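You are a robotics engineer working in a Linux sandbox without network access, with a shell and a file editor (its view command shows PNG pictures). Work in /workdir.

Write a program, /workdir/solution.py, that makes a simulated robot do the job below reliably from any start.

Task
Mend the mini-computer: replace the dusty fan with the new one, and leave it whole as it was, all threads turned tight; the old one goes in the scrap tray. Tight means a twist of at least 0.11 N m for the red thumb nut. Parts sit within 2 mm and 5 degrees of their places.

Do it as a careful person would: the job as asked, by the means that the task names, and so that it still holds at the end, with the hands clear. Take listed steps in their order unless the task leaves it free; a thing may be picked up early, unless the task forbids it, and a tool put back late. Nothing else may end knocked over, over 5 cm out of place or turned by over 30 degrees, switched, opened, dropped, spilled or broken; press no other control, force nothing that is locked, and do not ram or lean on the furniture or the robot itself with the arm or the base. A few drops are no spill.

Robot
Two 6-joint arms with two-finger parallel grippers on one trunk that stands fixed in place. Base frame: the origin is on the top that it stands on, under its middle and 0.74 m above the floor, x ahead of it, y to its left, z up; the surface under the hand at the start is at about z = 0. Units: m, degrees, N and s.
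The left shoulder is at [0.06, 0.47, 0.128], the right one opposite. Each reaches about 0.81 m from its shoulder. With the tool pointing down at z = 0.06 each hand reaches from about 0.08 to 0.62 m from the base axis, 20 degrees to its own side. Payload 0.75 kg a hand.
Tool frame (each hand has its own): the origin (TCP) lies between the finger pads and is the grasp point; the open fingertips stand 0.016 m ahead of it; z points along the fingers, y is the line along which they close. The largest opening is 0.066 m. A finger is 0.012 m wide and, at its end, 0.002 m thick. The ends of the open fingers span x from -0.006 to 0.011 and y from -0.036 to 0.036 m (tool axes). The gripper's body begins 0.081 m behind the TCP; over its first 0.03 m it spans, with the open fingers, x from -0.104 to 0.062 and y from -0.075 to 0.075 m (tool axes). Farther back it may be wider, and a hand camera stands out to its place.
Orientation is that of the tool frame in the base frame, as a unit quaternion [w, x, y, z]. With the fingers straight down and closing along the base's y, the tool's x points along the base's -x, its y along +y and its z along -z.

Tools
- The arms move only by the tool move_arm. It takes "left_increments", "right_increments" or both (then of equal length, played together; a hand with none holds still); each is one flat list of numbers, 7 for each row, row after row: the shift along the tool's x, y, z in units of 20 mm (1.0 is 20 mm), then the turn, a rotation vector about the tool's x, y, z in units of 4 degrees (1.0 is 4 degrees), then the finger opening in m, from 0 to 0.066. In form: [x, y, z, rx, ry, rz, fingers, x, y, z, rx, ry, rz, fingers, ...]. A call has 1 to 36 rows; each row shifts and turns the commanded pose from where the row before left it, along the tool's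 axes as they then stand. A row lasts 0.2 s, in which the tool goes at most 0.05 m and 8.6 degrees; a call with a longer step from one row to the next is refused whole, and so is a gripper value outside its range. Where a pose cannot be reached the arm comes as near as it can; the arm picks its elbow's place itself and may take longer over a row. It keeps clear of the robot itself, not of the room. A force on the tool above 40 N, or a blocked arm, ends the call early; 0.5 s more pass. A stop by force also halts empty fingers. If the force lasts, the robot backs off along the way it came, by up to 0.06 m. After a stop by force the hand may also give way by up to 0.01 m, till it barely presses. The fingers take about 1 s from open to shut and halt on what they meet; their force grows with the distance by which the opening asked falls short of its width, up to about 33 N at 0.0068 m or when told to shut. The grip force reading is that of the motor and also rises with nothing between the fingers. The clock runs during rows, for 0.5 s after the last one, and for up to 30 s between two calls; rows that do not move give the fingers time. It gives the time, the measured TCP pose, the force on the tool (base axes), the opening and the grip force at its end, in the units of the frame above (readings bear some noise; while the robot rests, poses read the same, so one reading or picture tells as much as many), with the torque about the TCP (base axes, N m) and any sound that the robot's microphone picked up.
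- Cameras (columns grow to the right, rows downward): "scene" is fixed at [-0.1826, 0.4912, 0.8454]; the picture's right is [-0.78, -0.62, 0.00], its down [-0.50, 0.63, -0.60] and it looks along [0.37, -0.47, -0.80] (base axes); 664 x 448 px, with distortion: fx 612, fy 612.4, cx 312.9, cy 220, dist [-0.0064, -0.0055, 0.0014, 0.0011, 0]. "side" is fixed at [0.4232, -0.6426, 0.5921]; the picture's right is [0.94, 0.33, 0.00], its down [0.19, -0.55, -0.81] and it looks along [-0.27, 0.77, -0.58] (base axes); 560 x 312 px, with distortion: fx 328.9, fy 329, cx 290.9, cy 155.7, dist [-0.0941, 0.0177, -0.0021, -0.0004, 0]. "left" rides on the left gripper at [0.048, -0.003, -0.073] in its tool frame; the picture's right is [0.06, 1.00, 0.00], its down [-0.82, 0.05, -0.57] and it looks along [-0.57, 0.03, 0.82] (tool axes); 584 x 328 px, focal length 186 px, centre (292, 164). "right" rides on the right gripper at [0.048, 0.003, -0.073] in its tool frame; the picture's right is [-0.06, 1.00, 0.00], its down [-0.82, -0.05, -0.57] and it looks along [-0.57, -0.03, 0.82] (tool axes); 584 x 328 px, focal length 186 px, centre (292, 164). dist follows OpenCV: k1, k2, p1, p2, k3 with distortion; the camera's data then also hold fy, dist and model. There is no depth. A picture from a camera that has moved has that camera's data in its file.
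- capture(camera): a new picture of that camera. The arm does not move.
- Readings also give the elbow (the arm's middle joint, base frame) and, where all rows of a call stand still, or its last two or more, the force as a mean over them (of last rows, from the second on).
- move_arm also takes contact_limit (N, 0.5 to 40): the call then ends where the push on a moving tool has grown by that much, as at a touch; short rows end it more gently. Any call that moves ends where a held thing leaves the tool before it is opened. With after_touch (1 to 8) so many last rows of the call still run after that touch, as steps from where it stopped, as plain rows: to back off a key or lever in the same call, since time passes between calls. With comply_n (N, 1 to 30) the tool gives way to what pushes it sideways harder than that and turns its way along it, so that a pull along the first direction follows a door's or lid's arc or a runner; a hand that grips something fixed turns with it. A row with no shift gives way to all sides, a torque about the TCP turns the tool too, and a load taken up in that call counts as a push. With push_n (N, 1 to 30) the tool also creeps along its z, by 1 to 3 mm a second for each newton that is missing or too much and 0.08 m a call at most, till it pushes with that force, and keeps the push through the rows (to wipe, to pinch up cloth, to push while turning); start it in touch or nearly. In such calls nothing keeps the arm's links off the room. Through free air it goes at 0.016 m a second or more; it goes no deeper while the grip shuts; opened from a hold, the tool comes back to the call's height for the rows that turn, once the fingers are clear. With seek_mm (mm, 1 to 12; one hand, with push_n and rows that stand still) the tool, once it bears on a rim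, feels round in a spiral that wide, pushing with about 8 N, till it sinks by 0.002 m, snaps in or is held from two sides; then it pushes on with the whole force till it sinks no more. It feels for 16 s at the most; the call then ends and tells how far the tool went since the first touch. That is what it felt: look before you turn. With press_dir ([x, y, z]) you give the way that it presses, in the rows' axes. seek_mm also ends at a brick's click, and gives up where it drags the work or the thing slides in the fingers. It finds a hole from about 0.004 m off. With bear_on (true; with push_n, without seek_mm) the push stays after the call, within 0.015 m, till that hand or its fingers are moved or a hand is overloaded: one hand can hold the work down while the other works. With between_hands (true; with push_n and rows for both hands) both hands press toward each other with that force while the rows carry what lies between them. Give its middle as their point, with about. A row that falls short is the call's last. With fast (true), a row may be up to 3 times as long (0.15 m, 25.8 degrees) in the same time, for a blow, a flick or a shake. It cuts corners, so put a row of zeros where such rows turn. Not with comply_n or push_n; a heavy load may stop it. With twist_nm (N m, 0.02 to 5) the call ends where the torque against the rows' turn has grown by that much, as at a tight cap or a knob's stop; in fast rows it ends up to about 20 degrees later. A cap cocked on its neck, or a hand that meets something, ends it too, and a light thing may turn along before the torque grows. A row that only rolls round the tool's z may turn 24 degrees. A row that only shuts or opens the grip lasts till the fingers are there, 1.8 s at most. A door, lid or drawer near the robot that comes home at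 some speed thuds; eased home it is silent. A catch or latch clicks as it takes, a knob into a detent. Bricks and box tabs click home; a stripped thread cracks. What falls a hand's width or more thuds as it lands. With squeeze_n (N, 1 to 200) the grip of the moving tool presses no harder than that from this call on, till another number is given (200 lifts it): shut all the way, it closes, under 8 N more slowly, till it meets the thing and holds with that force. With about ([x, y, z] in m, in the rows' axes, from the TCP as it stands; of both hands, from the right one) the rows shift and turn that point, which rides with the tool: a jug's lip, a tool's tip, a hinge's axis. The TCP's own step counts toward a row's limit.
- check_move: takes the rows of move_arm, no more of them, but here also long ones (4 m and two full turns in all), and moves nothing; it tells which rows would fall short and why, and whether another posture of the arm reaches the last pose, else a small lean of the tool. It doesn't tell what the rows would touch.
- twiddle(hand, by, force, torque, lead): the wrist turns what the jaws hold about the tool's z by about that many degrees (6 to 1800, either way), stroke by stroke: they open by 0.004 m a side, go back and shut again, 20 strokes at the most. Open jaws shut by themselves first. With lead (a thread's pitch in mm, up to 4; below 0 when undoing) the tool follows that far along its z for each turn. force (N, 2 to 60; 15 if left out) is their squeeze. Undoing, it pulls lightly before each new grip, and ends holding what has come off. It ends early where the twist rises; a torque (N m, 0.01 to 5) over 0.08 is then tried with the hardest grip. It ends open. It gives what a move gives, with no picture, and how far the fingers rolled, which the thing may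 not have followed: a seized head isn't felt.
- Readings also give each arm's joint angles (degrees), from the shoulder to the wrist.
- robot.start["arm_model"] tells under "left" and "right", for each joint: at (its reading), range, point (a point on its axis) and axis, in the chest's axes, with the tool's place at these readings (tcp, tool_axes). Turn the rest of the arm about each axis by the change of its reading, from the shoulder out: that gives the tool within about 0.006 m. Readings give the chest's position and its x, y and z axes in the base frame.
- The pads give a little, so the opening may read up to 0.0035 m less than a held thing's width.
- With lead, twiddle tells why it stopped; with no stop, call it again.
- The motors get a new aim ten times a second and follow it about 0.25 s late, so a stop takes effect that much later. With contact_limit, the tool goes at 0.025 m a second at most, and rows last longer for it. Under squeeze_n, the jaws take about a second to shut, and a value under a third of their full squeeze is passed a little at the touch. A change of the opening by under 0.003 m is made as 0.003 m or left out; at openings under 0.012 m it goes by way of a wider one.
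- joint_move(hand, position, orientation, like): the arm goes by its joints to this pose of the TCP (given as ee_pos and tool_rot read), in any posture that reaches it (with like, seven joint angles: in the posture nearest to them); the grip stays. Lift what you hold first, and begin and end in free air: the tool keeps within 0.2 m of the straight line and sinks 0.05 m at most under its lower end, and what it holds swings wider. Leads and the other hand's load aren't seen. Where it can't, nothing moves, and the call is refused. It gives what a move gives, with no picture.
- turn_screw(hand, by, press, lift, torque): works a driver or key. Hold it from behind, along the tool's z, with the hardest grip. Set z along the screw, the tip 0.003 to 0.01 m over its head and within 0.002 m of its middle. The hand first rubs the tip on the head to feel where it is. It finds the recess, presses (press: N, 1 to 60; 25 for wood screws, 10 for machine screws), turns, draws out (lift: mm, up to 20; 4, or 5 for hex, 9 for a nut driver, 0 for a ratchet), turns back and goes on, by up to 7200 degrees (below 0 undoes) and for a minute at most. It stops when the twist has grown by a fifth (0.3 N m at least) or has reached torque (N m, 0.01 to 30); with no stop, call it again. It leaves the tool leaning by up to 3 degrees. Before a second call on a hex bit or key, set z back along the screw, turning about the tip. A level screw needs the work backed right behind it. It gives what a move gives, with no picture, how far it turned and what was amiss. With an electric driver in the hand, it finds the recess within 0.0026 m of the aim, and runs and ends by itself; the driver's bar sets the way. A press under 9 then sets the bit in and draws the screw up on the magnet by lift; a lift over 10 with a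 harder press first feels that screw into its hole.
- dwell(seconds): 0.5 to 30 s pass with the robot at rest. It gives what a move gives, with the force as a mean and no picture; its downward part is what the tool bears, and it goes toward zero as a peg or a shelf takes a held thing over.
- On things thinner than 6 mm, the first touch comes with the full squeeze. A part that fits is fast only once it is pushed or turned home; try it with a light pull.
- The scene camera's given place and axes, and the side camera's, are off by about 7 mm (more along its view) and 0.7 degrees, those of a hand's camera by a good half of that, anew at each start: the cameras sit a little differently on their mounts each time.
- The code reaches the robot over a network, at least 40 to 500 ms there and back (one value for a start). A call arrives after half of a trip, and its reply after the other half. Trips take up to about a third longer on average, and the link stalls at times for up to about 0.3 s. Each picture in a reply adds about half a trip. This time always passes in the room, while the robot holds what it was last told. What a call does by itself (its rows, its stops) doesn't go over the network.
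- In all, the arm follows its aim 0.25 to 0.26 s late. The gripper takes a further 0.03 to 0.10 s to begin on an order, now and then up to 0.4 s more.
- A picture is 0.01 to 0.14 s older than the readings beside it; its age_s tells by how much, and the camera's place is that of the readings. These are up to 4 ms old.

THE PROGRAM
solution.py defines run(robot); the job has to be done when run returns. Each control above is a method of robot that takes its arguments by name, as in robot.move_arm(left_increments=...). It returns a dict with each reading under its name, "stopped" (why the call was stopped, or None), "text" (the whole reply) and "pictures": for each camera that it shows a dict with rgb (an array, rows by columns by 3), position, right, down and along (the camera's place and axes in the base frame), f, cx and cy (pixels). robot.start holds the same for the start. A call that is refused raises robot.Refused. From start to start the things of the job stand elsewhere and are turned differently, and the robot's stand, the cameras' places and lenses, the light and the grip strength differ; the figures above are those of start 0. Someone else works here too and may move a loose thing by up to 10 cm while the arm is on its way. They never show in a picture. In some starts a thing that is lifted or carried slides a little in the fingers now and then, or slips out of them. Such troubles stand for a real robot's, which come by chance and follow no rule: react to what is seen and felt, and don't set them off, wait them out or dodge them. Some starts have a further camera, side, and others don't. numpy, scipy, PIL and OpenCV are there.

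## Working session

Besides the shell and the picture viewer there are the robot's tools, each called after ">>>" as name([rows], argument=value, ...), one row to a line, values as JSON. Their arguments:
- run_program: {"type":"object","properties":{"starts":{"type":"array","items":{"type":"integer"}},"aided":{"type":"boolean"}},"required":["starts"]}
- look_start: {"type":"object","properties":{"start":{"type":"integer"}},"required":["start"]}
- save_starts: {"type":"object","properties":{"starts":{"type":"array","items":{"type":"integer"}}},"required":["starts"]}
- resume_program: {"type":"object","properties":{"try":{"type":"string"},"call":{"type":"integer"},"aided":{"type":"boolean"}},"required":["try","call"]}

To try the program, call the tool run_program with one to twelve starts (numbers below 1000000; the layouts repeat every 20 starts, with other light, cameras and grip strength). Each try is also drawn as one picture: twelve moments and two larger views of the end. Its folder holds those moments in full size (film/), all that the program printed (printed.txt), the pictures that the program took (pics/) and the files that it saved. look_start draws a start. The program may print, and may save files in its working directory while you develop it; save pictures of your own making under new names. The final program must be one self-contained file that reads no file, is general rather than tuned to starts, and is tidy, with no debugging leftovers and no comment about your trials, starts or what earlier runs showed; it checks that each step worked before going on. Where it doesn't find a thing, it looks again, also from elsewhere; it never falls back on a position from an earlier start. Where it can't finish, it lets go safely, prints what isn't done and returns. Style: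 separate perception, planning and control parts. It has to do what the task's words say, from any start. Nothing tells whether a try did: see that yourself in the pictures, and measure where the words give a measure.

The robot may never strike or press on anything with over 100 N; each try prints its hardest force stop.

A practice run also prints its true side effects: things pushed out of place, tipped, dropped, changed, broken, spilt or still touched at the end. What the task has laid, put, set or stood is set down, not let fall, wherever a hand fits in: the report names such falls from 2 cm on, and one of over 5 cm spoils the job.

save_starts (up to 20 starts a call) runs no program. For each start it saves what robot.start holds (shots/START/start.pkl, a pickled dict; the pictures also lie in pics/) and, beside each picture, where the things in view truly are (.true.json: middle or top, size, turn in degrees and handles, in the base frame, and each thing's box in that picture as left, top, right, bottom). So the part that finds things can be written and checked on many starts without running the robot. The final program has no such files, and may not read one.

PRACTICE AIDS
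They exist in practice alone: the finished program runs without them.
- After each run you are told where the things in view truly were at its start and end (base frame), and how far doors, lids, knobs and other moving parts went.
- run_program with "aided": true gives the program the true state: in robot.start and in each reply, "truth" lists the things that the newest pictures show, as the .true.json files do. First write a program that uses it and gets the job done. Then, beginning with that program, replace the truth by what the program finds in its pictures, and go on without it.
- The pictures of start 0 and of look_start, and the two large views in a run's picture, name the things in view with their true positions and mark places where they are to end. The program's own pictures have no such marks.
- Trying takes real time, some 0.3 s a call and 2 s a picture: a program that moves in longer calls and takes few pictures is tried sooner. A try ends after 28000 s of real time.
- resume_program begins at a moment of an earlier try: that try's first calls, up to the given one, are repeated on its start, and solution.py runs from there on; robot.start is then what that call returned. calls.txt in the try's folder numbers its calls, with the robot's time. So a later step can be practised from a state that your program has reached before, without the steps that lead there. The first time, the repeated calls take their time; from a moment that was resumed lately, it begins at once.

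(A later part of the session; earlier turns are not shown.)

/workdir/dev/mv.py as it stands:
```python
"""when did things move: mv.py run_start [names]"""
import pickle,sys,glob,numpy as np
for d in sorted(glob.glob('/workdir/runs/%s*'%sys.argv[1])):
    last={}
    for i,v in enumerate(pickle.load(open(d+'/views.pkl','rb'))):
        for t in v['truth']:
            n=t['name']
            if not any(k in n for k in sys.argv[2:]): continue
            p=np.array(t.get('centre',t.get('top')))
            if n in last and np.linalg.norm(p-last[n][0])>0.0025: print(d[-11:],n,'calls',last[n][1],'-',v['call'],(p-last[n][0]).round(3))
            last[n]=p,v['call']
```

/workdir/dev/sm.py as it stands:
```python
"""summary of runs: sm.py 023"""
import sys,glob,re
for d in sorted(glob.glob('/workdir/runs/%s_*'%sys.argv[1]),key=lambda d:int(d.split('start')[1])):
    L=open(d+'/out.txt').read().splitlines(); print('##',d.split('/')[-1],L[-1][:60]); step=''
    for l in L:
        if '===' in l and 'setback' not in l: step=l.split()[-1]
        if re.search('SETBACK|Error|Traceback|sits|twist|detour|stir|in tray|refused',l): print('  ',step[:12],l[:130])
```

>>> run_program(starts=[22,24,33,20,29,30,31,32,34,36,38,39], aided=true)

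```text
start 22: the program ran to its end; ended at 680 s after 445 calls; force stops 0; side effects: none; picture: runs/027_start22/film.png
truly, at the start (base frame, m): mini-computer middle [0.171, 0.123, 0.029], turned -15.0 degrees; new fan middle [0.285, -0.268, 0.013], turned -44.0 degrees; finned lid middle [0.171, 0.123, 0.046], turned -15.0 degrees; red thumb nut middle [0.209, 0.113, 0.058], turned -15.0 degrees; scrap top [0.251, 0.344, 0.004], turned -116.0 degrees; scrap tray middle [0.251, 0.344, 0.014], turned -116.0 degrees; new parts tray middle [0.36, -0.211, 0.008], turned -97.0 degrees; mini-computer leaflet middle [0.514, 0.124, 0.133], turned -93.0 degrees; mended phone middle [0.218, -0.75, 0.008], turned -84.0 degrees
truly, at the end (base frame, m): mini-computer middle [0.167, 0.134, 0.029], turned -9.0 degrees; new fan middle [0.151, 0.137, 0.029], turned -9.0 degrees; finned lid middle [0.167, 0.134, 0.046], turned -9.0 degrees; red thumb nut middle [0.207, 0.128, 0.058], turned -68.0 degrees; dusty fan middle [0.247, 0.345, 0.01], turned -26.0 degrees; scrap top [0.251, 0.344, 0.004], turned -116.0 degrees; scrap tray middle [0.251, 0.344, 0.014], turned -116.0 degrees; new parts tray middle [0.36, -0.211, 0.008], turned -97.0 degrees; mini-computer leaflet middle [0.514, 0.124, 0.133], turned -93.0 degrees
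Done: the new fan is in, the lid is on, the thumb nut is tight and the dusty fan is in the scrap tray.

start 24: the program ran to its end; ended at 776 s after 442 calls; force stops 0; side effects: none; picture: runs/027_start24/film.png
truly, at the start (base frame, m): mini-computer middle [0.157, 0.041, 0.029], turned -74.0 degrees; new fan middle [0.195, -0.263, 0.014], turned 38.0 degrees; finned lid middle [0.157, 0.041, 0.046], turned -74.0 degrees; red thumb nut middle [0.168, 0.003, 0.058], turned -74.0 degrees; scrap top [0.268, 0.29, 0.004], turned -92.0 degrees; new parts tray middle [0.244, -0.184, 0.008], turned -77.0 degrees; mini-computer leaflet middle [0.465, 0.049, 0.133], turned -86.0 degrees; scrap tray middle [0.268, 0.29, 0.014], turned -92.0 degrees
truly, at the end (base frame, m): mini-computer middle [0.154, 0.045, 0.029], turned -75.0 degrees; new fan middle [0.15, 0.06, 0.029], turned 105.0 degrees; finned lid middle [0.154, 0.045, 0.046], turned -75.0 degrees; red thumb nut middle [0.164, 0.006, 0.058], turned 49.0 degrees; dusty fan middle [0.266, 0.293, 0.01], turned 178.0 degrees; scrap top [0.268, 0.29, 0.004], turned -92.0 degrees; scrap tray middle [0.268, 0.29, 0.014], turned -92.0 degrees; new parts tray middle [0.244, -0.184, 0.008], turned -77.0 degrees; mended phone middle [0.168, -0.75, 0.008], turned -84.0 degrees; mini-computer leaflet middle [0.465, 0.049, 0.133], turned -86.0 degrees
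put_lid_on: the right arm stopped short: stopped in row 10 (right hand): the held thing left the tool; the commanded pose is now the measured one
Done: the new fan is in, the lid is on, the thumb nut is tight and the dusty fan is in the scrap tray.

start 33: the program ran to its end; ended at 915 s after 468 calls; force stops 0; side effects: none; picture: runs/027_start33/film.png
truly, at the start (base frame, m): mini-computer middle [0.226, 0.022, 0.029], turned -83.0 degrees; new fan middle [0.171, -0.312, 0.019], turned 128.0 degrees; finned lid middle [0.226, 0.022, 0.046], turned -83.0 degrees; red thumb nut middle [0.23, -0.018, 0.058], turned -83.0 degrees; scrap top [0.169, 0.227, 0.004], turned -107.0 degrees; mini-computer leaflet middle [0.422, 0.005, 0.133], turned -88.0 degrees; scrap tray middle [0.169, 0.227, 0.014], turned -107.0 degrees; new parts tray middle [0.203, -0.306, 0.008], turned -65.0 degrees
truly, at the end (base frame, m): mini-computer middle [0.222, 0.024, 0.029], turned -86.0 degrees; new fan middle [0.221, 0.04, 0.029], turned -176.0 degrees; finned lid middle [0.222, 0.024, 0.046], turned -86.0 degrees; red thumb nut middle [0.226, -0.016, 0.058], turned 114.0 degrees; dusty fan middle [0.169, 0.232, 0.01], turned -17.0 degrees; scrap top [0.169, 0.227, 0.004], turned -107.0 degrees; new parts tray middle [0.203, -0.306, 0.008], turned -65.0 degrees; scrap tray middle [0.169, 0.227, 0.014], turned -107.0 degrees; mini-computer leaflet middle [0.422, 0.005, 0.133], turned -88.0 degrees
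put_lid_on: the lid does not sit properly
put_lid_on: the left arm stopped short: stopped in row 9 (left hand): the held thing left the tool; the commanded pose is now the measured one
Done: the new fan is in, the lid is on, the thumb nut is tight and the dusty fan is in the scrap tray.

start 20: the program ran to its end; ended at 738 s after 406 calls; force stops 0; side effects: none; picture: runs/027_start20/film.png
truly, at the start (base frame, m): mini-computer middle [0.189, 0.007, 0.029], turned -31.0 degrees; new fan middle [0.368, -0.213, 0.014], turned -68.0 degrees; finned lid middle [0.189, 0.007, 0.046], turned -31.0 degrees; red thumb nut middle [0.223, -0.014, 0.058], turned -31.0 degrees; scrap top [0.265, 0.32, 0.004], turned -103.0 degrees; scrap tray middle [0.265, 0.32, 0.014], turned -103.0 degrees; mini-computer leaflet middle [0.52, 0.062, 0.133], turned -89.0 degrees; new parts tray middle [0.292, -0.18, 0.008], turned -76.0 degrees
truly, at the end (base frame, m): mini-computer middle [0.185, 0.015, 0.029], turned -30.0 degrees; new fan middle [0.171, 0.022, 0.029], turned 60.0 degrees; finned lid middle [0.186, 0.014, 0.046], turned -30.0 degrees; red thumb nut middle [0.22, -0.005, 0.058], turned 151.0 degrees; dusty fan middle [0.254, 0.322, 0.01], turned -14.0 degrees; scrap top [0.265, 0.32, 0.004], turned -103.0 degrees; scrap tray middle [0.265, 0.32, 0.014], turned -103.0 degrees; new parts tray middle [0.292, -0.18, 0.008], turned -76.0 degrees; mended phone middle [0.218, -0.75, 0.008], turned -84.0 degrees; mini-computer leaflet middle [0.527, 0.068, 0.133], turned -87.0 degrees
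Done: the new fan is in, the lid is on, the thumb nut is tight and the dusty fan is in the scrap tray.

start 29: the program ran to its end; ended at 845 s after 535 calls; force stops 0; side effects: none; picture: runs/027_start29/film.png
truly, at the start (base frame, m): mini-computer middle [0.366, 0.042, 0.029], turned -107.0 degrees; new fan middle [0.38, -0.293, 0.019], turned 75.0 degrees; finned lid middle [0.366, 0.042, 0.046], turned -107.0 degrees; red thumb nut middle [0.355, 0.004, 0.058], turned -107.0 degrees; scrap top [0.309, 0.262, 0.004], turned -88.0 degrees; scrap tray middle [0.309, 0.262, 0.014], turned -88.0 degrees; new parts tray middle [0.335, -0.282, 0.008], turned -65.0 degrees; mini-computer leaflet middle [0.558, -0.016, 0.133], turned -90.0 degrees
truly, at the end (base frame, m): mini-computer middle [0.357, 0.039, 0.029], turned -113.0 degrees; new fan middle [0.363, 0.054, 0.029], turned 67.0 degrees; finned lid middle [0.356, 0.039, 0.046], turned -113.0 degrees; red thumb nut middle [0.341, 0.002, 0.058], turned 23.0 degrees; dusty fan middle [0.309, 0.264, 0.01], turned 1.0 degrees; scrap top [0.309, 0.262, 0.004], turned -88.0 degrees; new parts tray middle [0.335, -0.282, 0.008], turned -65.0 degrees; scrap tray middle [0.309, 0.262, 0.014], turned -88.0 degrees; mended phone middle [0.268, -0.8, 0.008], turned -84.0 degrees
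Done: the new fan is in, the lid is on, the thumb nut is tight and the dusty fan is in the scrap tray.

start 30: the program ran to its end; ended at 839 s after 462 calls; force stops 0; side effects: none; picture: runs/027_start30/film.png
truly, at the start (base frame, m): mini-computer middle [0.197, 0.087, 0.029], turned -89.0 degrees; new fan middle [0.252, -0.2, 0.012], turned 79.0 degrees; finned lid middle [0.197, 0.087, 0.046], turned -89.0 degrees; red thumb nut middle [0.197, 0.047, 0.058], turned -89.0 degrees; scrap top [0.236, 0.279, 0.004], turned -67.0 degrees; mini-computer leaflet middle [0.472, -0.025, 0.133], turned -93.0 degrees; scrap tray middle [0.236, 0.279, 0.014], turned -67.0 degrees; new parts tray middle [0.266, -0.283, 0.008], turned -101.0 degrees
truly, at the end (base frame, m): mini-computer middle [0.196, 0.087, 0.029], turned -90.0 degrees; finned lid middle [0.196, 0.088, 0.046], turned -90.0 degrees; red thumb nut middle [0.196, 0.047, 0.058], turned 37.0 degrees; dusty fan middle [0.233, 0.283, 0.01], turned 22.0 degrees; scrap top [0.236, 0.279, 0.004], turned -67.0 degrees; new parts tray middle [0.266, -0.283, 0.008], turned -101.0 degrees; scrap tray middle [0.236, 0.279, 0.014], turned -67.0 degrees; mini-computer leaflet middle [0.472, -0.025, 0.133], turned -93.0 degrees; mended phone middle [0.168, -0.8, 0.008], turned -84.0 degrees
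Done: the new fan is in, the lid is on, the thumb nut is tight and the dusty fan is in the scrap tray.

start 31: the program ran to its end; ended at 720 s after 466 calls; force stops 0; side effects: none; picture: runs/027_start31/film.png
truly, at the start (base frame, m): mini-computer middle [0.341, 0.072, 0.029], turned -78.0 degrees; new fan middle [0.357, -0.305, 0.019], turned 80.0 degrees; finned lid middle [0.341, 0.072, 0.046], turned -78.0 degrees; red thumb nut middle [0.349, 0.033, 0.058], turned -78.0 degrees; scrap top [0.34, 0.277, 0.004], turned -85.0 degrees; scrap tray middle [0.34, 0.277, 0.014], turned -85.0 degrees; new parts tray middle [0.373, -0.275, 0.008], turned -88.0 degrees; mini-computer leaflet middle [0.569, -0.016, 0.133], turned -93.0 degrees
truly, at the end (base frame, m): mini-computer middle [0.338, 0.072, 0.029], turned -81.0 degrees; new fan middle [0.334, 0.088, 0.029], turned 99.0 degrees; finned lid middle [0.337, 0.072, 0.046], turned -81.0 degrees; red thumb nut middle [0.344, 0.033, 0.058], turned 48.0 degrees; dusty fan middle [0.338, 0.278, 0.01], turned 5.0 degrees; scrap top [0.34, 0.276, 0.004], turned -85.0 degrees; scrap tray middle [0.34, 0.276, 0.014], turned -85.0 degrees; new parts tray middle [0.373, -0.275, 0.008], turned -88.0 degrees
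Done: the new fan is in, the lid is on, the thumb nut is tight and the dusty fan is in the scrap tray.

start 32: the program ran to its end; ended at 732 s after 419 calls; force stops 0; side effects: none; picture: runs/027_start32/film.png
truly, at the start (base frame, m): mini-computer middle [0.212, -0.065, 0.029], turned -115.0 degrees; new fan middle [0.312, -0.225, 0.019], turned -108.0 degrees; finned lid middle [0.212, -0.065, 0.046], turned -115.0 degrees; red thumb nut middle [0.195, -0.101, 0.058], turned -115.0 degrees; scrap top [0.33, 0.245, 0.004], turned -83.0 degrees; new parts tray middle [0.329, -0.255, 0.008], turned -64.0 degrees; scrap tray middle [0.33, 0.245, 0.014], turned -83.0 degrees; mini-computer leaflet middle [0.572, -0.064, 0.133], turned -90.0 degrees
truly, at the end (base frame, m): mini-computer middle [0.212, -0.06, 0.029], turned -115.0 degrees; new fan middle [0.219, -0.046, 0.029], turned -115.0 degrees; finned lid middle [0.212, -0.06, 0.046], turned -115.0 degrees; red thumb nut middle [0.195, -0.096, 0.058], turned 122.0 degrees; dusty fan middle [0.324, 0.247, 0.01], turned 7.0 degrees; scrap top [0.33, 0.245, 0.004], turned -83.0 degrees; new parts tray middle [0.329, -0.255, 0.008], turned -64.0 degrees; scrap tray middle [0.33, 0.245, 0.014], turned -83.0 degrees; mended phone middle [0.268, -0.8, 0.008], turned -84.0 degrees; mini-computer leaflet middle [0.572, -0.064, 0.133], turned -90.0 degrees
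Done: the new fan is in, the lid is on, the thumb nut is tight and the dusty fan is in the scrap tray.

start 34: the program ran to its end; ended at 750 s after 441 calls; force stops 0; side effects: none; picture: runs/027_start34/film.png
truly, at the start (base frame, m): mini-computer middle [0.213, 0.081, 0.029], turned -150.0 degrees; new fan middle [0.371, -0.234, 0.014], turned -69.0 degrees; finned lid middle [0.213, 0.081, 0.046], turned -150.0 degrees; red thumb nut middle [0.178, 0.061, 0.058], turned -150.0 degrees; scrap top [0.304, 0.326, 0.004], turned -109.0 degrees; mini-computer leaflet middle [0.518, 0.086, 0.133], turned -93.0 degrees; new parts tray middle [0.311, -0.191, 0.008], turned -112.0 degrees; scrap tray middle [0.304, 0.326, 0.014], turned -109.0 degrees
truly, at the end (base frame, m): mini-computer middle [0.209, 0.083, 0.029], turned -152.0 degrees; new fan middle [0.224, 0.091, 0.029], turned -62.0 degrees; finned lid middle [0.209, 0.083, 0.046], turned -152.0 degrees; red thumb nut middle [0.174, 0.065, 0.058], turned -47.0 degrees; dusty fan middle [0.302, 0.329, 0.01], turned -19.0 degrees; scrap top [0.304, 0.326, 0.004], turned -109.0 degrees; scrap tray middle [0.304, 0.326, 0.014], turned -109.0 degrees; new parts tray middle [0.311, -0.191, 0.008], turned -112.0 degrees; mended phone middle [0.218, -0.75, 0.008], turned -84.0 degrees; mini-computer leaflet middle [0.518, 0.086, 0.133], turned -93.0 degrees
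take_lid_off: the left arm stopped short: stopped in row 7 (left hand): the held thing left the tool; the commanded pose is now the measured one
fit_new_fan: the new fan has moved
Done: the new fan is in, the lid is on, the thumb nut is tight and the dusty fan is in the scrap tray.

start 36: the program ran to its end; ended at 656 s after 418 calls; force stops 0; side effects: none; picture: runs/027_start36/film.png
truly, at the start (base frame, m): mini-computer middle [0.176, 0.037, 0.029], turned -163.0 degrees; new fan middle [0.267, -0.252, 0.014], turned 10.0 degrees; finned lid middle [0.176, 0.037, 0.046], turned -163.0 degrees; red thumb nut middle [0.138, 0.025, 0.058], turned -163.0 degrees; scrap top [0.295, 0.319, 0.004], turned -95.0 degrees; mini-computer leaflet middle [0.512, 0.014, 0.133], turned -89.0 degrees; new parts tray middle [0.33, -0.181, 0.008], turned -87.0 degrees; scrap tray middle [0.295, 0.319, 0.014], turned -95.0 degrees
truly, at the end (base frame, m): mini-computer middle [0.174, 0.034, 0.029], turned -161.0 degrees; new fan middle [0.189, 0.039, 0.029], turned 19.0 degrees; finned lid middle [0.174, 0.034, 0.046], turned -161.0 degrees; red thumb nut middle [0.137, 0.021, 0.058], turned -42.0 degrees; dusty fan middle [0.297, 0.32, 0.01], turned -5.0 degrees; scrap top [0.295, 0.319, 0.004], turned -95.0 degrees; scrap tray middle [0.295, 0.319, 0.014], turned -95.0 degrees; new parts tray middle [0.33, -0.18, 0.008], turned -87.0 degrees; mended phone middle [0.218, -0.75, 0.008], turned -84.0 degrees
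Done: the new fan is in, the lid is on, the thumb nut is tight and the dusty fan is in the scrap tray.

start 38: the program ran to its end; ended at 852 s after 502 calls; force stops 0; side effects: none; picture: runs/027_start38/film.png
truly, at the start (base frame, m): mini-computer middle [0.155, 0.007, 0.029], turned -80.0 degrees; new fan middle [0.263, -0.26, 0.016], turned -42.0 degrees; finned lid middle [0.155, 0.007, 0.046], turned -80.0 degrees; red thumb nut middle [0.162, -0.032, 0.058], turned -80.0 degrees; scrap top [0.287, 0.295, 0.004], turned -122.0 degrees; new parts tray middle [0.304, -0.216, 0.008], turned -95.0 degrees; mini-computer leaflet middle [0.518, -0.036, 0.133], turned -90.0 degrees; scrap tray middle [0.287, 0.295, 0.014], turned -122.0 degrees
truly, at the end (base frame, m): mini-computer middle [0.152, 0.011, 0.029], turned -81.0 degrees; new fan middle [0.15, 0.027, 0.029], turned 9.0 degrees; finned lid middle [0.152, 0.012, 0.046], turned -81.0 degrees; red thumb nut middle [0.158, -0.028, 0.058], turned -52.0 degrees; dusty fan middle [0.284, 0.298, 0.01], turned -32.0 degrees; scrap top [0.287, 0.295, 0.004], turned -122.0 degrees; scrap tray middle [0.287, 0.295, 0.014], turned -122.0 degrees; new parts tray middle [0.304, -0.216, 0.008], turned -95.0 degrees; mended phone middle [0.218, -0.75, 0.008], turned -84.0 degrees; mini-computer leaflet middle [0.518, -0.036, 0.133], turned -90.0 degrees
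take_lid_off: the right arm stopped short: stopped in row 8 (right hand): the held thing left the tool; the commanded pose is now the measured one
put_nut_on: the thumb nut does not sit properly
Done: the new fan is in, the lid is on, the thumb nut is tight and the dusty fan is in the scrap tray.

start 39: the program ran to its end; ended at 680 s after 379 calls; force stops 0; side effects: none; picture: runs/027_start39/film.png
truly, at the start (base frame, m): mini-computer middle [0.241, -0.045, 0.029], turned -71.0 degrees; new fan middle [0.368, -0.152, 0.013], turned -158.0 degrees; finned lid middle [0.241, -0.045, 0.046], turned -71.0 degrees; red thumb nut middle [0.255, -0.083, 0.058], turned -71.0 degrees; scrap top [0.258, 0.323, 0.004], turned -76.0 degrees; new parts tray middle [0.321, -0.225, 0.008], turned -89.0 degrees; mini-computer leaflet middle [0.529, -0.003, 0.133], turned -89.0 degrees; scrap tray middle [0.258, 0.323, 0.014], turned -76.0 degrees
truly, at the end (base frame, m): mini-computer middle [0.243, -0.042, 0.029], turned -70.0 degrees; new fan middle [0.237, -0.028, 0.029], turned -160.0 degrees; finned lid middle [0.243, -0.042, 0.046], turned -70.0 degrees; red thumb nut middle [0.256, -0.08, 0.058], turned -150.0 degrees; dusty fan middle [0.251, 0.332, 0.01], turned 14.0 degrees; scrap top [0.258, 0.323, 0.004], turned -76.0 degrees; scrap tray middle [0.258, 0.323, 0.014], turned -76.0 degrees; new parts tray middle [0.321, -0.225, 0.008], turned -89.0 degrees
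Done: the new fan is in, the lid is on, the thumb nut is tight and the dusty fan is in the scrap tray.
```

```bash
cd /workdir && python3 dev/sm.py 027; python3 dev/mv.py 027 leaflet tray | head -40
```

```text
## 027_start20 406 738 end; real 616.26
   scrap_old_fa 132 245 detour <110.0 165.0 0.0 y0.0 t0.0,0.0>
   scrap_old_fa 168 306 in tray <-1.0 3.7 4.4 y-90.6 t-0.4,0.3>
   fit_new_fan 219 405 sits new fan <0.2 0.5 0.0 y-0.2 t0.0,0.0>
   put_lid_on 269 505 sits lid <0.3 -0.3 0.5 y-0.0 t0.0,-0.0>
   put_nut_on 312 600 sits thumb nut <0.2 -0.4 -0.3 y-0.0 t-0.0,-0.2>
   tighten_nut 402 728 twist 0.17 idle 0.03
## 027_start22 445 680 end; real 594.54
   scrap_old_fa 150 258 detour <115.0 150.0 0.0 y0.0 t0.0,0.0>
   scrap_old_fa 179 300 in tray <-2.0 4.4 4.4 y-90.0 t-0.3,0.4>
   fit_new_fan 230 377 sits new fan <-0.5 0.6 0.2 y0.1 t0.1,0.0>
   put_lid_on 276 453 sits lid <0.0 -0.2 0.4 y-0.0 t-0.5,0.1>
   put_nut_on 287 473 detour <240.0 90.0 0.0 y0.0 t0.0,0.0>
   put_nut_on 307 503 detour <240.0 90.0 0.0 y0.0 t0.0,0.0>
   put_nut_on 325 535 sits thumb nut <0.9 -0.4 -0.9 y-0.0 t0.6,-1.7>
   tighten_nut 429 662 twist 0.15 idle 0.03
   tighten_nut 441 672 twist 0.26 idle 0.03
## 027_start24 442 776 end; real 660.70
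   take_nut_off 6 9 detour <235.0 280.0 0.0 y0.0 t0.0,0.0>
   scrap_old_fa 126 238 detour <235.0 280.0 0.0 y0.0 t0.0,0.0>
   scrap_old_fa 156 287 in tray <2.4 2.1 4.3 y90.0 t-0.3,-0.7>
   fit_new_fan 207 390 sits new fan <0.6 -0.6 -0.0 y0.0 t-0.1,-0.0>
   put_lid_on 235 436 SETBACK the right arm stopped short: stopped in row 10 (right hand): the held thing left the tool; the commanded pose is n
   put_lid_on 280 520 sits lid <-0.1 -0.8 0.8 y0.1 t-0.3,-0.2>
   put_nut_on 281 525 detour <315.0 390.0 0.0 y0.0 t0.0,0.0>
   put_nut_on 325 617 sits thumb nut <-0.7 -0.2 0.3 y0.0 t0.5,-1.0>
   tighten_nut 436 762 twist 0.23 idle 0.03
   withdraw 439 768 detour <305.0 385.0 0.0 y0.0 t0.0,0.0>
## 027_start29 535 845 end; real 700.30
   lay_new_fan_ 23 46 detour <170.0 -85.0 0.0 y0.0 t0.0,0.0>
   take_lid_off 138 241 detour <335.0 295.0 0.0 y0.0 t0.0,0.0>
   take_lid_off 142 248 detour <375.0 35.0 0.0 y0.0 t0.0,0.0>
   scrap_old_fa 209 351 in tray <1.5 0.3 4.1 y-90.4 t0.2,-0.0>
   fit_new_fan 260 436 sits new fan <-0.3 0.3 0.0 y0.1 t-0.0,0.1>
   put_lid_on 261 438 detour <355.0 60.0 0.0 y0.0 t0.0,0.0>
   put_lid_on 309 514 sits lid <0.0 -0.5 1.0 y0.1 t-0.1,-0.2>
   put_nut_on 343 575 detour <335.0 190.0 0.0 y0.0 t0.0,0.0>
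   put_nut_on 392 677 sits thumb nut <-1.1 -0.2 0.8 y-0.0 t0.2,-0.3>
   tighten_nut 530 835 twist 0.21 idle 0.03
## 027_start30 462 839 end; real 696.99
   lay_new_fan_ 6 9 detour <225.0 -250.0 0.0 y0.0 t0.0,0.0>
   take_nut_off 40 82 detour <235.0 -280.0 0.0 y0.0 t0.0,0.0>
   take_lid_off 125 244 detour <250.0 200.0 0.0 y0.0 t0.0,0.0>
   scrap_old_fa 184 350 in tray <4.5 0.3 3.4 y-90.7 t0.0,-0.7>
   fit_new_fan 233 444 sits new fan <-0.2 -0.5 0.1 y-0.0 t-0.0,0.1>
   put_lid_on 281 562 sits lid <-0.3 -0.2 0.8 y0.1 t-0.1,-0.2>
   put_nut_on 290 576 detour <340.0 350.0 0.0 y0.0 t0.0,0.0>
   put_nut_on 327 651 sits thumb nut <-0.2 -0.0 -0.2 y-0.0 t0.2,-0.8>
   tighten_nut 458 829 twist 0.19 idle 0.05
## 027_start31 466 720 end; real 622.66
   take_nut_off 111 192 detour <380.0 195.0 0.0 y0.0 t0.0,0.0>
   take_lid_off 128 220 detour <380.0 195.0 0.0 y0.0 t0.0,0.0>
   scrap_old_fa 189 312 in tray <1.9 1.4 2.8 y-89.9 t0.1,0.1>
   fit_new_fan 244 398 sits new fan <-0.5 -0.5 -0.1 y-0.1 t-0.0,0.2>
   put_lid_on 290 481 sits lid <0.7 -0.1 0.4 y-0.0 t-0.0,-0.3>
   put_nut_on 300 493 detour <400.0 310.0 0.0 y0.0 t0.0,0.0>
   put_nut_on 322 526 detour <400.0 310.0 0.0 y0.0 t0.0,0.0>
   put_nut_on 348 580 sits thumb nut <0.2 -0.5 -0.8 y-0.0 t-0.6,-0.7>
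   tighten_nut 461 710 twist 0.19 idle 0.04
## 027_start32 419 732 end; real 620.79
   scrap_old_fa 164 314 in tray <3.1 3.8 4.7 y-90.1 t0.8,-0.9>
   fit_new_fan 212 406 sits new fan <-0.3 -0.3 -0.2 y0.1 t-0.0,0.0>
   put_lid_on 252 474 sits lid <0.6 0.3 0.4 y-0.0 t-0.3,-0.3>
   put_nut_on 297 569 sits thumb nut <-0.6 -0.0 0.1 y-0.0 t0.2,-0.8>
   tighten_nut 415 720 twist 0.23 idle 0.04
## 027_start33 468 915 end; real 731.63
   take_nut_off 6 10 detour <230.0 155.0 0.0 y0.0 t0.0,0.0>
   scrap_old_fa 127 259 detour <240.0 160.0 0.0 y0.0 t0.0,0.0>
   scrap_old_fa 157 316 in tray <3.6 1.9 3.7 y-90.0 t-0.2,-0.5>
   fit_new_fan 158 319 detour <180.0 235.0 0.0 y0.0 t0.0,0.0>
   fit_new_fan 161 327 detour <235.0 -105.0 0.0 y0.0 t0.0,0.0>
   fit_new_fan 207 425 sits new fan <-0.3 0.4 0.2 y0.1 t0.0,0.0>
   put_lid_on 208 428 detour <275.0 -295.0 0.0 y0.0 t0.0,0.0>
   put_lid_on 211 436 detour <215.0 200.0 0.0 y0.0 t0.0,0.0>
   put_lid_on 222 454 detour <245.0 75.0 0.0 y0.0 t0.0,0.0>
   put_lid_on 239 486 detour <245.0 75.0 0.0 y0.0 t0.0,0.0>
   put_lid_on 260 528 sits lid <-0.7 -0.1 1.9 y0.2 t-0.1,-1.6>
   put_lid_on 260 528 SETBACK the lid does not sit properly
   put_lid_on 263 534 detour <200.0 35.0 0.0 y0.0 t0.0,0.0>
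   put_lid_on 281 570 SETBACK the left arm stopped short: stopped in row 9 (left hand): the held thing left the tool; the commanded pose is now 
   put_lid_on 326 662 sits lid <-0.1 -0.1 0.2 y0.2 t-0.2,-0.2>
   put_nut_on 369 753 sits thumb nut <-0.5 -0.5 0.6 y-0.0 t0.0,-0.8>
   tighten_nut 463 903 twist 0.22 idle 0.03
## 027_start34 441 750 end; real 625.45
   lay_new_fan_ 8 23 detour <325.0 -235.0 0.0 y0.0 t0.0,0.0>
   lay_new_fan_ 22 47 detour <325.0 -235.0 0.0 y0.0 t0.0,0.0>
   take_lid_off 132 241 SETBACK the left arm stopped short: stopped in row 7 (left hand): the held thing left the tool; the commanded pose is now 
   scrap_old_fa 191 337 in tray <0.9 3.5 3.2 y-90.2 t-0.1,-0.3>
   fit_new_fan 192 340 detour <265.0 190.0 0.0 y0.0 t0.0,0.0>
   fit_new_fan 209 366 SETBACK the new fan has moved
   fit_new_fan 255 443 sits new fan <-0.3 -0.4 0.0 y0.0 t-0.0,0.0>
   put_lid_on 300 533 sits lid <0.4 -0.0 0.3 y0.2 t-0.1,-0.2>
   put_nut_on 341 616 sits thumb nut <-0.2 -0.6 0.3 y-0.0 t-0.6,-1.1>
   tighten_nut 437 741 twist 0.23 idle 0.03
## 027_start36 418 656 end; real 560.30
   take_lid_off 107 190 detour <115.0 -165.0 0.0 y0.0 t0.0,0.0>
   scrap_old_fa 125 222 detour <185.0 45.0 0.0 y0.0 t0.0,0.0>
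   scrap_old_fa 156 268 in tray <1.3 3.1 4.9 y-90.5 t-0.2,0.0>
   fit_new_fan 205 351 sits new fan <-0.4 -0.4 -0.1 y0.1 t-0.0,0.2>
   put_lid_on 216 366 detour <115.0 -165.0 0.0 y0.0 t0.0,0.0>
   put_lid_on 231 388 detour <120.0 -145.0 0.0 y0.0 t0.0,0.0>
   put_lid_on 258 432 sits lid <0.2 -0.0 0.4 y0.1 t-0.2,-0.3>
   put_nut_on 258 432 detour <165.0 35.0 0.0 y0.0 t0.0,0.0>
   put_nut_on 269 447 detour <190.0 -40.0 0.0 y0.0 t0.0,0.0>
   put_nut_on 302 510 sits thumb nut <1.3 0.2 -2.3 y0.0 t-0.9,-1.1>
   tighten_nut 414 644 twist 0.20 idle 0.03
## 027_start38 502 852 end; real 675.46
   take_lid_off 115 208 SETBACK the right arm stopped short: stopped in row 8 (right hand): the held thing left the tool; the commanded pose is no
   take_lid_off 134 236 detour <160.0 -90.0 0.0 y0.0 t0.0,0.0>
   scrap_old_fa 190 330 in tray <0.6 4.1 3.4 y-90.1 t0.4,0.1>
   fit_new_fan 241 431 sits new fan <0.4 -0.6 0.1 y-0.1 t-0.1,-0.1>
   put_lid_on 249 442 detour <155.0 -75.0 0.0 y0.0 t0.0,0.0>
   put_lid_on 265 468 detour <155.0 -75.0 0.0 y0.0 t0.0,0.0>
   put_lid_on 290 509 sits lid <-0.2 0.1 0.5 y-0.1 t-0.6,-0.1>
   put_nut_on 330 589 sits thumb nut <-0.8 0.9 3.5 y-0.0 t-0.2,-0.8>
   put_nut_on 330 589 SETBACK the thumb nut does not sit properly
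   put_nut_on 386 699 sits thumb nut <-0.2 0.5 -0.5 y-0.0 t-0.0,0.3>
   tighten_nut 498 843 twist 0.21 idle 0.03
## 027_start39 379 680 end; real 581.93
   take_lid_off 97 199 detour <165.0 -105.0 0.0 y0.0 t0.0,0.0>
   scrap_old_fa 145 286 in tray <3.4 2.8 3.6 y-90.2 t0.2,-0.4>
   fit_new_fan 189 368 sits new fan <-0.2 0.1 -0.1 y-0.1 t0.0,0.1>
   put_lid_on 197 380 detour <180.0 -80.0 0.0 y0.0 t0.0,0.0>
   put_lid_on 212 406 detour <120.0 -145.0 0.0 y0.0 t0.0,0.0>
   put_lid_on 234 446 sits lid <0.2 -0.0 0.3 y0.1 t-0.4,-0.2>
   put_nut_on 272 526 sits thumb nut <-0.4 -0.1 0.4 y-0.0 t0.0,-0.6>
   tighten_nut 374 666 twist 0.16 idle 0.04
027_start20 mini-computer leaflet calls 187 - 189 [0.005 0.003 0.   ]
```

```bash
cd /workdir && cat dev/mv.py; cat dev/nl.py; cat dev/t46.py; cat runs/027_start20/printed.txt | tail -5; ls runs/027_start20
```

```text
"""when did things move: mv.py run_start [names]"""
import pickle,sys,glob,numpy as np
for d in sorted(glob.glob('/workdir/runs/%s*'%sys.argv[1])):
    last={}
    for i,v in enumerate(pickle.load(open(d+'/views.pkl','rb'))):
        for t in v['truth']:
            n=t['name']
            if not any(k in n for k in sys.argv[2:]): continue
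            p=np.array(t.get('centre',t.get('top')))
            if n in last and np.linalg.norm(p-last[n][0])>0.0025: print(d[-11:],n,'calls',last[n][1],'-',v['call'],(p-last[n][0]).round(3))
            last[n]=p,v['call']
import pickle,json,glob,sys,time
exec(open('/workdir/src/a_geometry.py').read()+open('/workdir/src/b_perception.py').read()+open('/workdir/src/c_planning.py').read())
np.set_printoptions(precision=2, suppress=True, linewidth=200)
def truth(s):
    d={}
    for f in glob.glob('/workdir/shots/%d/pics/*.true.json'%s):
        for t in json.load(open(f))['things']: d[t['name']]=t
    return d
def start(s): return pickle.load(open('/workdir/shots/%d/start.pkl'%s,'rb'))
def q2R(q): return Rotation.from_quat([q[1], q[2], q[3], q[0]]).as_matrix()
def oldviews(run):
    out=[]
    for l in pickle.load(open('/workdir/runs/%s/log.pkl'%run,'rb')):
        if l[0]=='capture' and 'view' in l[3]:
            v=View(l[3]['pictures'][l[1]]); d=l[3]['view']; v.camera=d['T']; v.tool=d['tool']; v.gap=d['gap']; v.mount=d['mount']; hide_fingers(v,v.tool,v.gap); v.truth={t['name']:t for t in l[3].get('truth',[])}; out.append(v)
    return out
def big(v,sc=3,mask=False):
    im=(255*(v.image[...,2::-1]/255)**.75)
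    if mask: im[v.hidden>0]=im[v.hidden>0]*.7+(0,0,60)
    return cv2.resize(im.astype(np.uint8),None,fx=sc,fy=sc,interpolation=cv2.INTER_CUBIC)
def draw(v,shape,T,im=None,sc=3):
    if im is None: im=big(v,sc)
    E=visible_edges(v,shape,T); px,n=edge_pixels(v,E,T); t,f=nearest_steps(v,px,n,E.weights,1.5); good=f&(abs(((t-px)*n).sum(1))<.8); sh=v.shows(px)
    for u,g,s in zip((px+.5)*sc-.5,good,sh):
        if abs(u).max()<5000 and s: cv2.circle(im,tuple(np.round(u*8).astype(int)),9,(0,255,0) if g else (255,0,255),-1,cv2.LINE_AA,3)
    return im
def crop(im,v,P,r,size,sc=3):
    c=np.round(v.project(np.array(P,float))*sc).astype(int).clip(0,np.array(im.shape[1::-1])); r=int(r*sc)
    return cv2.resize(cv2.copyMakeBorder(im,r,r,r,r,0)[c[1]:c[1]+2*r,c[0]:c[0]+2*r],(size,size),interpolation=cv2.INTER_AREA)
def sheet(ims,n,path='/workdir/pics/z.png'):
    ims=list(ims)
    while len(ims)%n: ims.append(ims[0]*0)
    cv2.imwrite(path,np.vstack([np.hstack(ims[i:i+n]) for i in range(0,len(ims),n)]))
def label(im,t): cv2.putText(im,t,(3,13),0,.45,(0,255,255),1,cv2.LINE_AA); return im
def fmt(T): return 'none' if T is None else '%s %s'%(T[:3,3]*1000,np.degrees(rotation_vector(T)))
def views(run):
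    out=[]
    for d in pickle.load(open('/workdir/runs/%s/views.pkl'%run,'rb')):
        v=View(d['picture']); v.camera=d['camera']; v.d=d; v.tool=d['tool']; v.gap=d['gap']; v.mount=d['mount']; hide_fingers(v,v.tool,v.gap)
        v.truth={t['name']:t for t in d['truth']}; v.load=d['load']
        if v.load:
            sh={s.name:s for s in (LID,NUT,NEW_FAN,OLD_FAN)}[v.load[0]]; v.hide(v.project(sh.corners(v.tool@v.load[1])))
        out.append(v)
    return out
import re
def logged(run,name):
    """(view index, share, frame) of the logged sightings"""
    out=[]
    for l in open('/workdir/runs/%s/out.txt'%run):
        m=re.search(r'see %s ([\d.]+) \d+ <(\S+) (\S+) (\S+) y(\S+) t(\S+),(\S+)> v(\d+)'%name,l)
        if m:
            s,x,y,z,yaw,a,b,i=map(float,m.groups()); out.append((int(i),s,pose(rotation_by(np.radians([a,b,0])),np.array([x,y,z])*MM)@level(yaw=yaw)))
    return out
exec(open('/workdir/dev/nl.py').read())
exec(open('/workdir/src/d_control.py').read()+open('/workdir/src/e_job.py').read())
import io
class U(pickle.Unpickler):
    def persistent_load(s,k): return None if k=='robot' else globals()[k]
    def find_class(s,m,n): return globals()[n] if n in globals() and not m.startswith('numpy') else super().find_class(m,n)
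def job_of(run,name): return U(open('/workdir/runs/%s/ck_%s.pkl'%(run,name),'rb')).load()[0]
if __name__=='__main__':
    ims=[]
    for run in ('025_start20','025_start33','025_start35','025_start28'):
        job=job_of(run,'fit_new_fan'); b=job.bench
        im=np.dstack([b.bare*120,b.bare*80,(b.from_tall<0)*200]).astype(np.uint8); im=cv2.resize(im,None,fx=3,fy=3,interpolation=0)
        px=lambda P:(np.round((np.array(P)[...,:2]-b.PLACES[0])/b.CELL*3+1).astype(np.int32))[...,::-1]
        V=views(run)
        for n,t in {**V[1].truth,**V[5].truth}.items():
            if 'centre' in t: cv2.polylines(im,[px(carry(level(*t['centre'],t['yaw']),np.array([[-1,-1,0],[-1,1,0],[1,1,0],[1,-1,0]])*t['size']/2))],True,(255,255,255),1)
        for v in V: 
            if v.tool[2,3]<.2: cv2.polylines(im,[px(carry(v.tool,np.array([[-.104,-.06,-.09],[-.104,.06,-.09],[.062,.06,-.09],[.062,-.06,-.09]])))],True,(0,200,0),1)
        ims.append(im[::-1,::-1])
    sheet(ims,2)
Done: the new fan is in, the lid is on, the thumb nut is tight and the dusty fan is in the scrap tray.
calls.txt
ck_fit_new_fan.pkl
ck_lay_new_fan_ready.pkl
ck_put_lid_on.pkl
ck_put_nut_on.pkl
ck_scrap_old_fan.pkl
ck_survey.pkl
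ck_take_lid_off.pkl
ck_take_nut_off.pkl
ck_tighten_nut.pkl
ck_withdraw.pkl
film
film.png
out.txt
pics
printed.txt
solution.py
views.pkl
```

```bash
cd /workdir && cp -r src src_027 && grep -nE "^(16[5-9]|17[0-9]|18[0-9]|19[0-2]) " runs/027_start20/out.txt | cut -c1-220; echo; grep -E "^(29[0-9]|3[0-4][0-9]) " runs/027_start38/out.txt | cut -c1-200 | tail -48
```

```text
133:167 306 l go 1 [257.76 323.57  54.12] err [-1.05  0.55  2.53  0.07  0.27 -0.33] fz [-7.9]  cj [ 0.16 -1.75 -0.97  0.03  0.94  0.2 ]
134:168 306 see dusty fan 0.91 124 <256.6 323.6 4.4 y-12.5 t-0.4,-0.4> v27
135:168 306 in tray <-1.0 3.7 4.4 y-90.6 t-0.4,0.3>
136:168 306 === fit_new_fan
137:168 306 hand for new fan [-90.    11.53] [33.65 31.82]
138:169 309 l go 1 [258.8  323.02 102.  ] err [ 0.54 -0.89 -2.33  0.15 -0.1   0.14] fz [-8.3]  cj [ 0.52 -1.34 -0.85 -0.17  0.42  0.66]
139:170 311 l go 1 [323.98 417.2  200.  ] err [-0.98  1.88  2.33 -0.34 -0.66  0.31] fz [-5.8]  cj [-0.3  -0.05 -1.25  0.03  0.7  -0.  ]
140:171 316 r go 1 [193.77   8.69 150.  ] err [-0.63  2.09  3.7   0.3  -0.2   0.4 ] fz [-5.0]  cj [ 0.28  0.11 -1.49 -0.02  0.64 -0.4 ]
141:172 316 mount 0.91 <47.7 3.1 -72.2 y93.9 t2.0,-32.5>
142:172 316 see computer 0.95 194 <189.7 -6.4 4.1 y-31.5 t-1.4,1.4> v28
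143:173 320 r go 1 [184.83  11.22 103.  ] err [ 0.15  1.61  4.2  -0.6   0.43  0.  ] fz [5.4]  cj [ 0.21 -0.22 -0.47  0.25  0.31 -0.32]
144:174 320 see computer 0.97 148 <198.9 3.0 0.2 y-31.3 t0.1,0.1> v29
145:175 323 r go 1 [185.55  10.99  68.  ] err [ 1.45 -1.08  1.68  0.15 -0.07 -0.22] fz [3.3]  cj [-0.19 -0.24 -0.2   0.22  0.23 -0.27]
146:176 323 see computer 0.98 139 <198.7 3.6 0.1 y-31.3 t-0.3,0.2> v30
147:179 328 r go 3 [185.57  12.79  58.  ] err [-0.31  0.86 -0.88 -0.02  0.03  0.01] fz [3.4, -1.6, 3.6]  cj [-0.01 -0.6  -0.1   0.05 -0.26 -0.27]
148:180 328 see computer 0.95 135 <199.2 4.3 0.1 y-31.2 t-0.1,0.3> v31
149:182 332 r go 2 [186.24  12.21 102.  ] err [-1.85 -1.74 -1.41  0.8  -0.65 -0.17] fz [-7.1, -6.1]  cj [ 0.13 -2.21 -1.   -0.08  0.15  0.11]
150:183 338 r go 1 [ 377.38 -226.92  139.22] err [-0.82 -1.77 -0.39  0.13  0.39 -0.09] fz [-3.8]  cj [-0.24 -0.39 -0.62  0.18  0.18  0.09]
151:184 338 see new fan 0.97 129 <375.5 -218.1 6.7 y22.2 t-4.5,16.7> v32
152:185 340 r go 1 [ 395.91 -212.63  102.  ] err [-0.68  1.65  0.34  0.02  0.32  0.48] fz [-2.4]  cj [-0.06  0.03 -1.45  0.3   0.2  -0.18]
153:186 342 r go 1 [ 395.91 -212.63   73.43] err [ 1.1  -0.38  0.82 -0.06 -0.04  0.18] fz [6.0]  cj [ 0.15  0.12 -0.42  0.16  0.46 -0.36]
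154:187 342 see new fan 0.98 133 <375.5 -217.7 7.3 y22.4 t-5.1,16.8> v33
155:188 345 r go 1 [ 388.68 -213.75   50.15] err [-1.76 -0.39 -0.52 -0.05 -0.4  -0.11] fz [5.6]  cj [ 0.32 -0.35  0.43 -0.12 -0.24 -0.05]
156:189 345 see new fan 0.97 132 <375.4 -217.3 7.4 y22.5 t-4.8,17.6> v34
157:191 348 r go 2 [ 387.69 -213.91   45.33] err [ 2.    0.47  2.06  0.35  0.13 -0.23] fz [3.1, 3.8]  cj [ 0.09 -0.32 -0.15 -0.13 -0.29  0.15]

306 542 l go 1 [145.76 173.46  46.52] err [-0.63  1.85 -1.24  0.07  0.16 -0.07] fz [5.4]  cj [ 0.21 -0.59  0.18 -0.27  0.09  0.76]
307 542 see thumb nut 0.92 81 <145.4 173.2 0.0 y-126.4 t-0.0,0.0> v59
309 547 l go 1 [145.4  173.16  21.5 ] err [ 0.24  0.11 -0.4   0.11 -0.02  0.38] fz [4.1]  cj [ 0.19 -0.49  0.14 -0.12  0.13  0.94]
311 549 shut 18.80 33.20 [145.37 172.77  22.19]
312 552 l go 1 [145.37 172.77  42.19] err [-1.61  2.32 -1.92  0.2   0.1  -0.22] fz [-7.4]  cj [ 0.33 -1.98 -0.67 -0.22  0.57  0.65]
313 555 l go 1 [146.99 170.45 105.22] err [ 0.82 -0.56  1.07 -0.13  0.07 -0.06] fz [-7.9]  cj [ 0.01 -2.   -0.87 -0.15  0.69  0.37]
314 555 held thumb nut 1.00 60 <0.9 0.1 20.5 y-0.5 t-0.0,-0.0>
315 561 l go 1 [182.24 -23.36 113.53] err [-0.43 -0.82  1.6  -0.32 -0.16 -0.  ] fz [1.3]  cj [ 0.11 -0.65 -0.9  -0.23  0.53  0.47]
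316 561 held thumb nut 1.00 60 <0.9 0.0 20.6 y-0.5 t-0.0,-0.1>
316 561 see lid 0.97 153 <172.9 14.7 27.2 y-76.6 t0.1,0.1> v61
318 565 l go 2 [182.48 -23.46  98.61] err [ 0.56 -0.79  1.23  0.09 -0.19  0.06] fz [4.1, -3.3]  cj [ 0.09 -0.74 -1.23 -0.16  0.71  0.76]
319 565 held thumb nut 0.98 58 <1.0 0.0 20.3 y-0.5 t0.0,-0.2>
319 565 see lid 0.99 128 <173.1 14.8 27.1 y-76.7 t0.1,0.1> v62
320 567 l go 1 [182.68 -23.26  83.33] err [ 1.2  -0.92  0.07  0.22  0.02 -0.08] fz [1.5]  cj [ 0.06 -0.24 -0.89 -0.19  0.65  0.6 ]
321 567 held thumb nut 0.98 58 <0.8 0.1 20.5 y-0.5 t0.1,-0.3>
321 567 see lid 1.00 113 <173.3 14.3 27.1 y-76.7 t-0.0,-0.1> v63
321 567 l aim 0 miss [ 1.39 -1.89  0.02] turn 0.00 cj [ 0.06 -0.24 -0.89 -0.19  0.65  0.6 ]
322 573 l aim 1 miss [ 0.18  0.42 -0.01] turn -0.28 cj [ 0.09 -0.66 -0.74 -0.32  0.6   0.38]
323 578 l aim 2 miss [-0.35  0.26 -0.  ] turn 0.29 cj [ 0.13 -0.83 -0.65 -0.34  0.6   0.71]
323 578 seated at 74.54
324 580 sink [182.15 -24.03  75.37] to 76.04 lean 0.00 [-0.8, 6.6, 1.9]
325 581 sink [182.15 -24.03  75.37] to 72.54 lean 0.45 [-0.5, 1.5, 9.5]
326 583 sink [182.14 -24.03  75.27] to 72.54 lean 0.90 [-3.4, 13.4, 7.8]
327 584 sink [182.08 -24.15  75.28] to 72.54 lean 1.10 [-4.6, 17.6, 10.1]
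327 584 placed <40.2 -0.6 54.7 y156.5 t0.4,0.5>
329 589 roll 320 0.04 0.13 18.60
330 589 held thumb nut 1.00 59 <0.7 0.2 20.9 y-0.5 t0.1,-0.4>
330 589 see lid 1.00 100 <173.2 14.8 26.8 y-76.7 t0.1,-0.1> v64
330 589 sits thumb nut <-0.8 0.9 3.5 y-0.0 t-0.2,-0.8>
330 589 SETBACK the thumb nut does not sit properly
330 589 === setback330
331 592 l go 1 [181.59 -24.88  98.39] err [-0.91  2.49 -0.14 -0.9  -0.07  0.01] fz [-2.8]  cj [ 0.04 -1.02 -0.37 -0.11  0.35  0.57]
331 592 hand for lid [-27.81  34.22  34.98  30.36] [-27.81  34.22  34.98  30.36]
331 592 spot for thumb nut <145.0 170.0 0.0 y0.0 t0.0,0.0>
332 596 l go 1 [144.2  170.39 104.01] err [-0.1   2.32 -3.22  0.54  0.03  0.42] fz [1.5]  cj [ 0.04 -1.8  -0.39 -0.32  0.53  1.06]
333 598 l go 1 [144.2  170.39  65.91] err [-2.34 -0.1  -1.72  0.23  0.05 -0.23] fz [5.2]  cj [ 0.47 -0.32 -0.29 -0.34  0.43  1.22]
334 598 held thumb nut 1.00 59 <1.0 0.1 20.3 y-0.5 t0.1,-0.6>
335 601 l go 1 [143.83 170.37  30.33] err [ 0.06  1.18 -0.34 -0.02 -0.11 -0.16] fz [4.7]  cj [ 0.11 -0.48  0.01 -0.47  0.24  0.92]
336 603 sink [142.81 170.63  25.67] to 14.33 lean 0.00 [-0.5, -1.6, 5.0]
337 604 sink [142.77 172.03  21.84] to 14.33 lean 0.00 [-2.0, 4.4, 4.1]
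338 605 sink [142.87 172.03  21.74] to 14.33 lean 0.72 [-0.8, 4.0, 10.5]
339 607 sink [142.86 172.03  21.54] to 14.33 lean 1.43 [-1.9, 4.6, 21.6]
342 612 l go 1 [142.87 170.65  51.69] err [ 0.7  -2.14  4.42 -0.17 -0.23 -0.22] fz [-7.4]  cj [ 0.2  -2.09 -1.05 -0.38  1.09  0.6 ]
343 612 see thumb nut 1.00 89 <143.1 171.7 0.2 y143.2 t-0.0,-0.0> v66
346 617 l go 1 [142.69 171.98 130.  ] err [-1.5  -1.22 -1.09 -0.2   0.17 -0.04] fz [-5.6]  cj [ 0.39 -1.97 -0.96 -0.15  0.74  0.67]
346 617 hand for thumb nut [ 30.99 -90.  ] [34.98 34.96]
348 628 l go 1 [182.2  -24.26 135.5 ] err [-1.57 -0.26  2.75 -0.47 -0.19 -0.52] fz [-1.3]  cj [ 0.31 -0.96 -0.64 -0.22  0.41  0.61]
349 628 see lid 0.98 252 <173.1 14.5 27.3 y-76.7 t-0.1,0.0> v67
```

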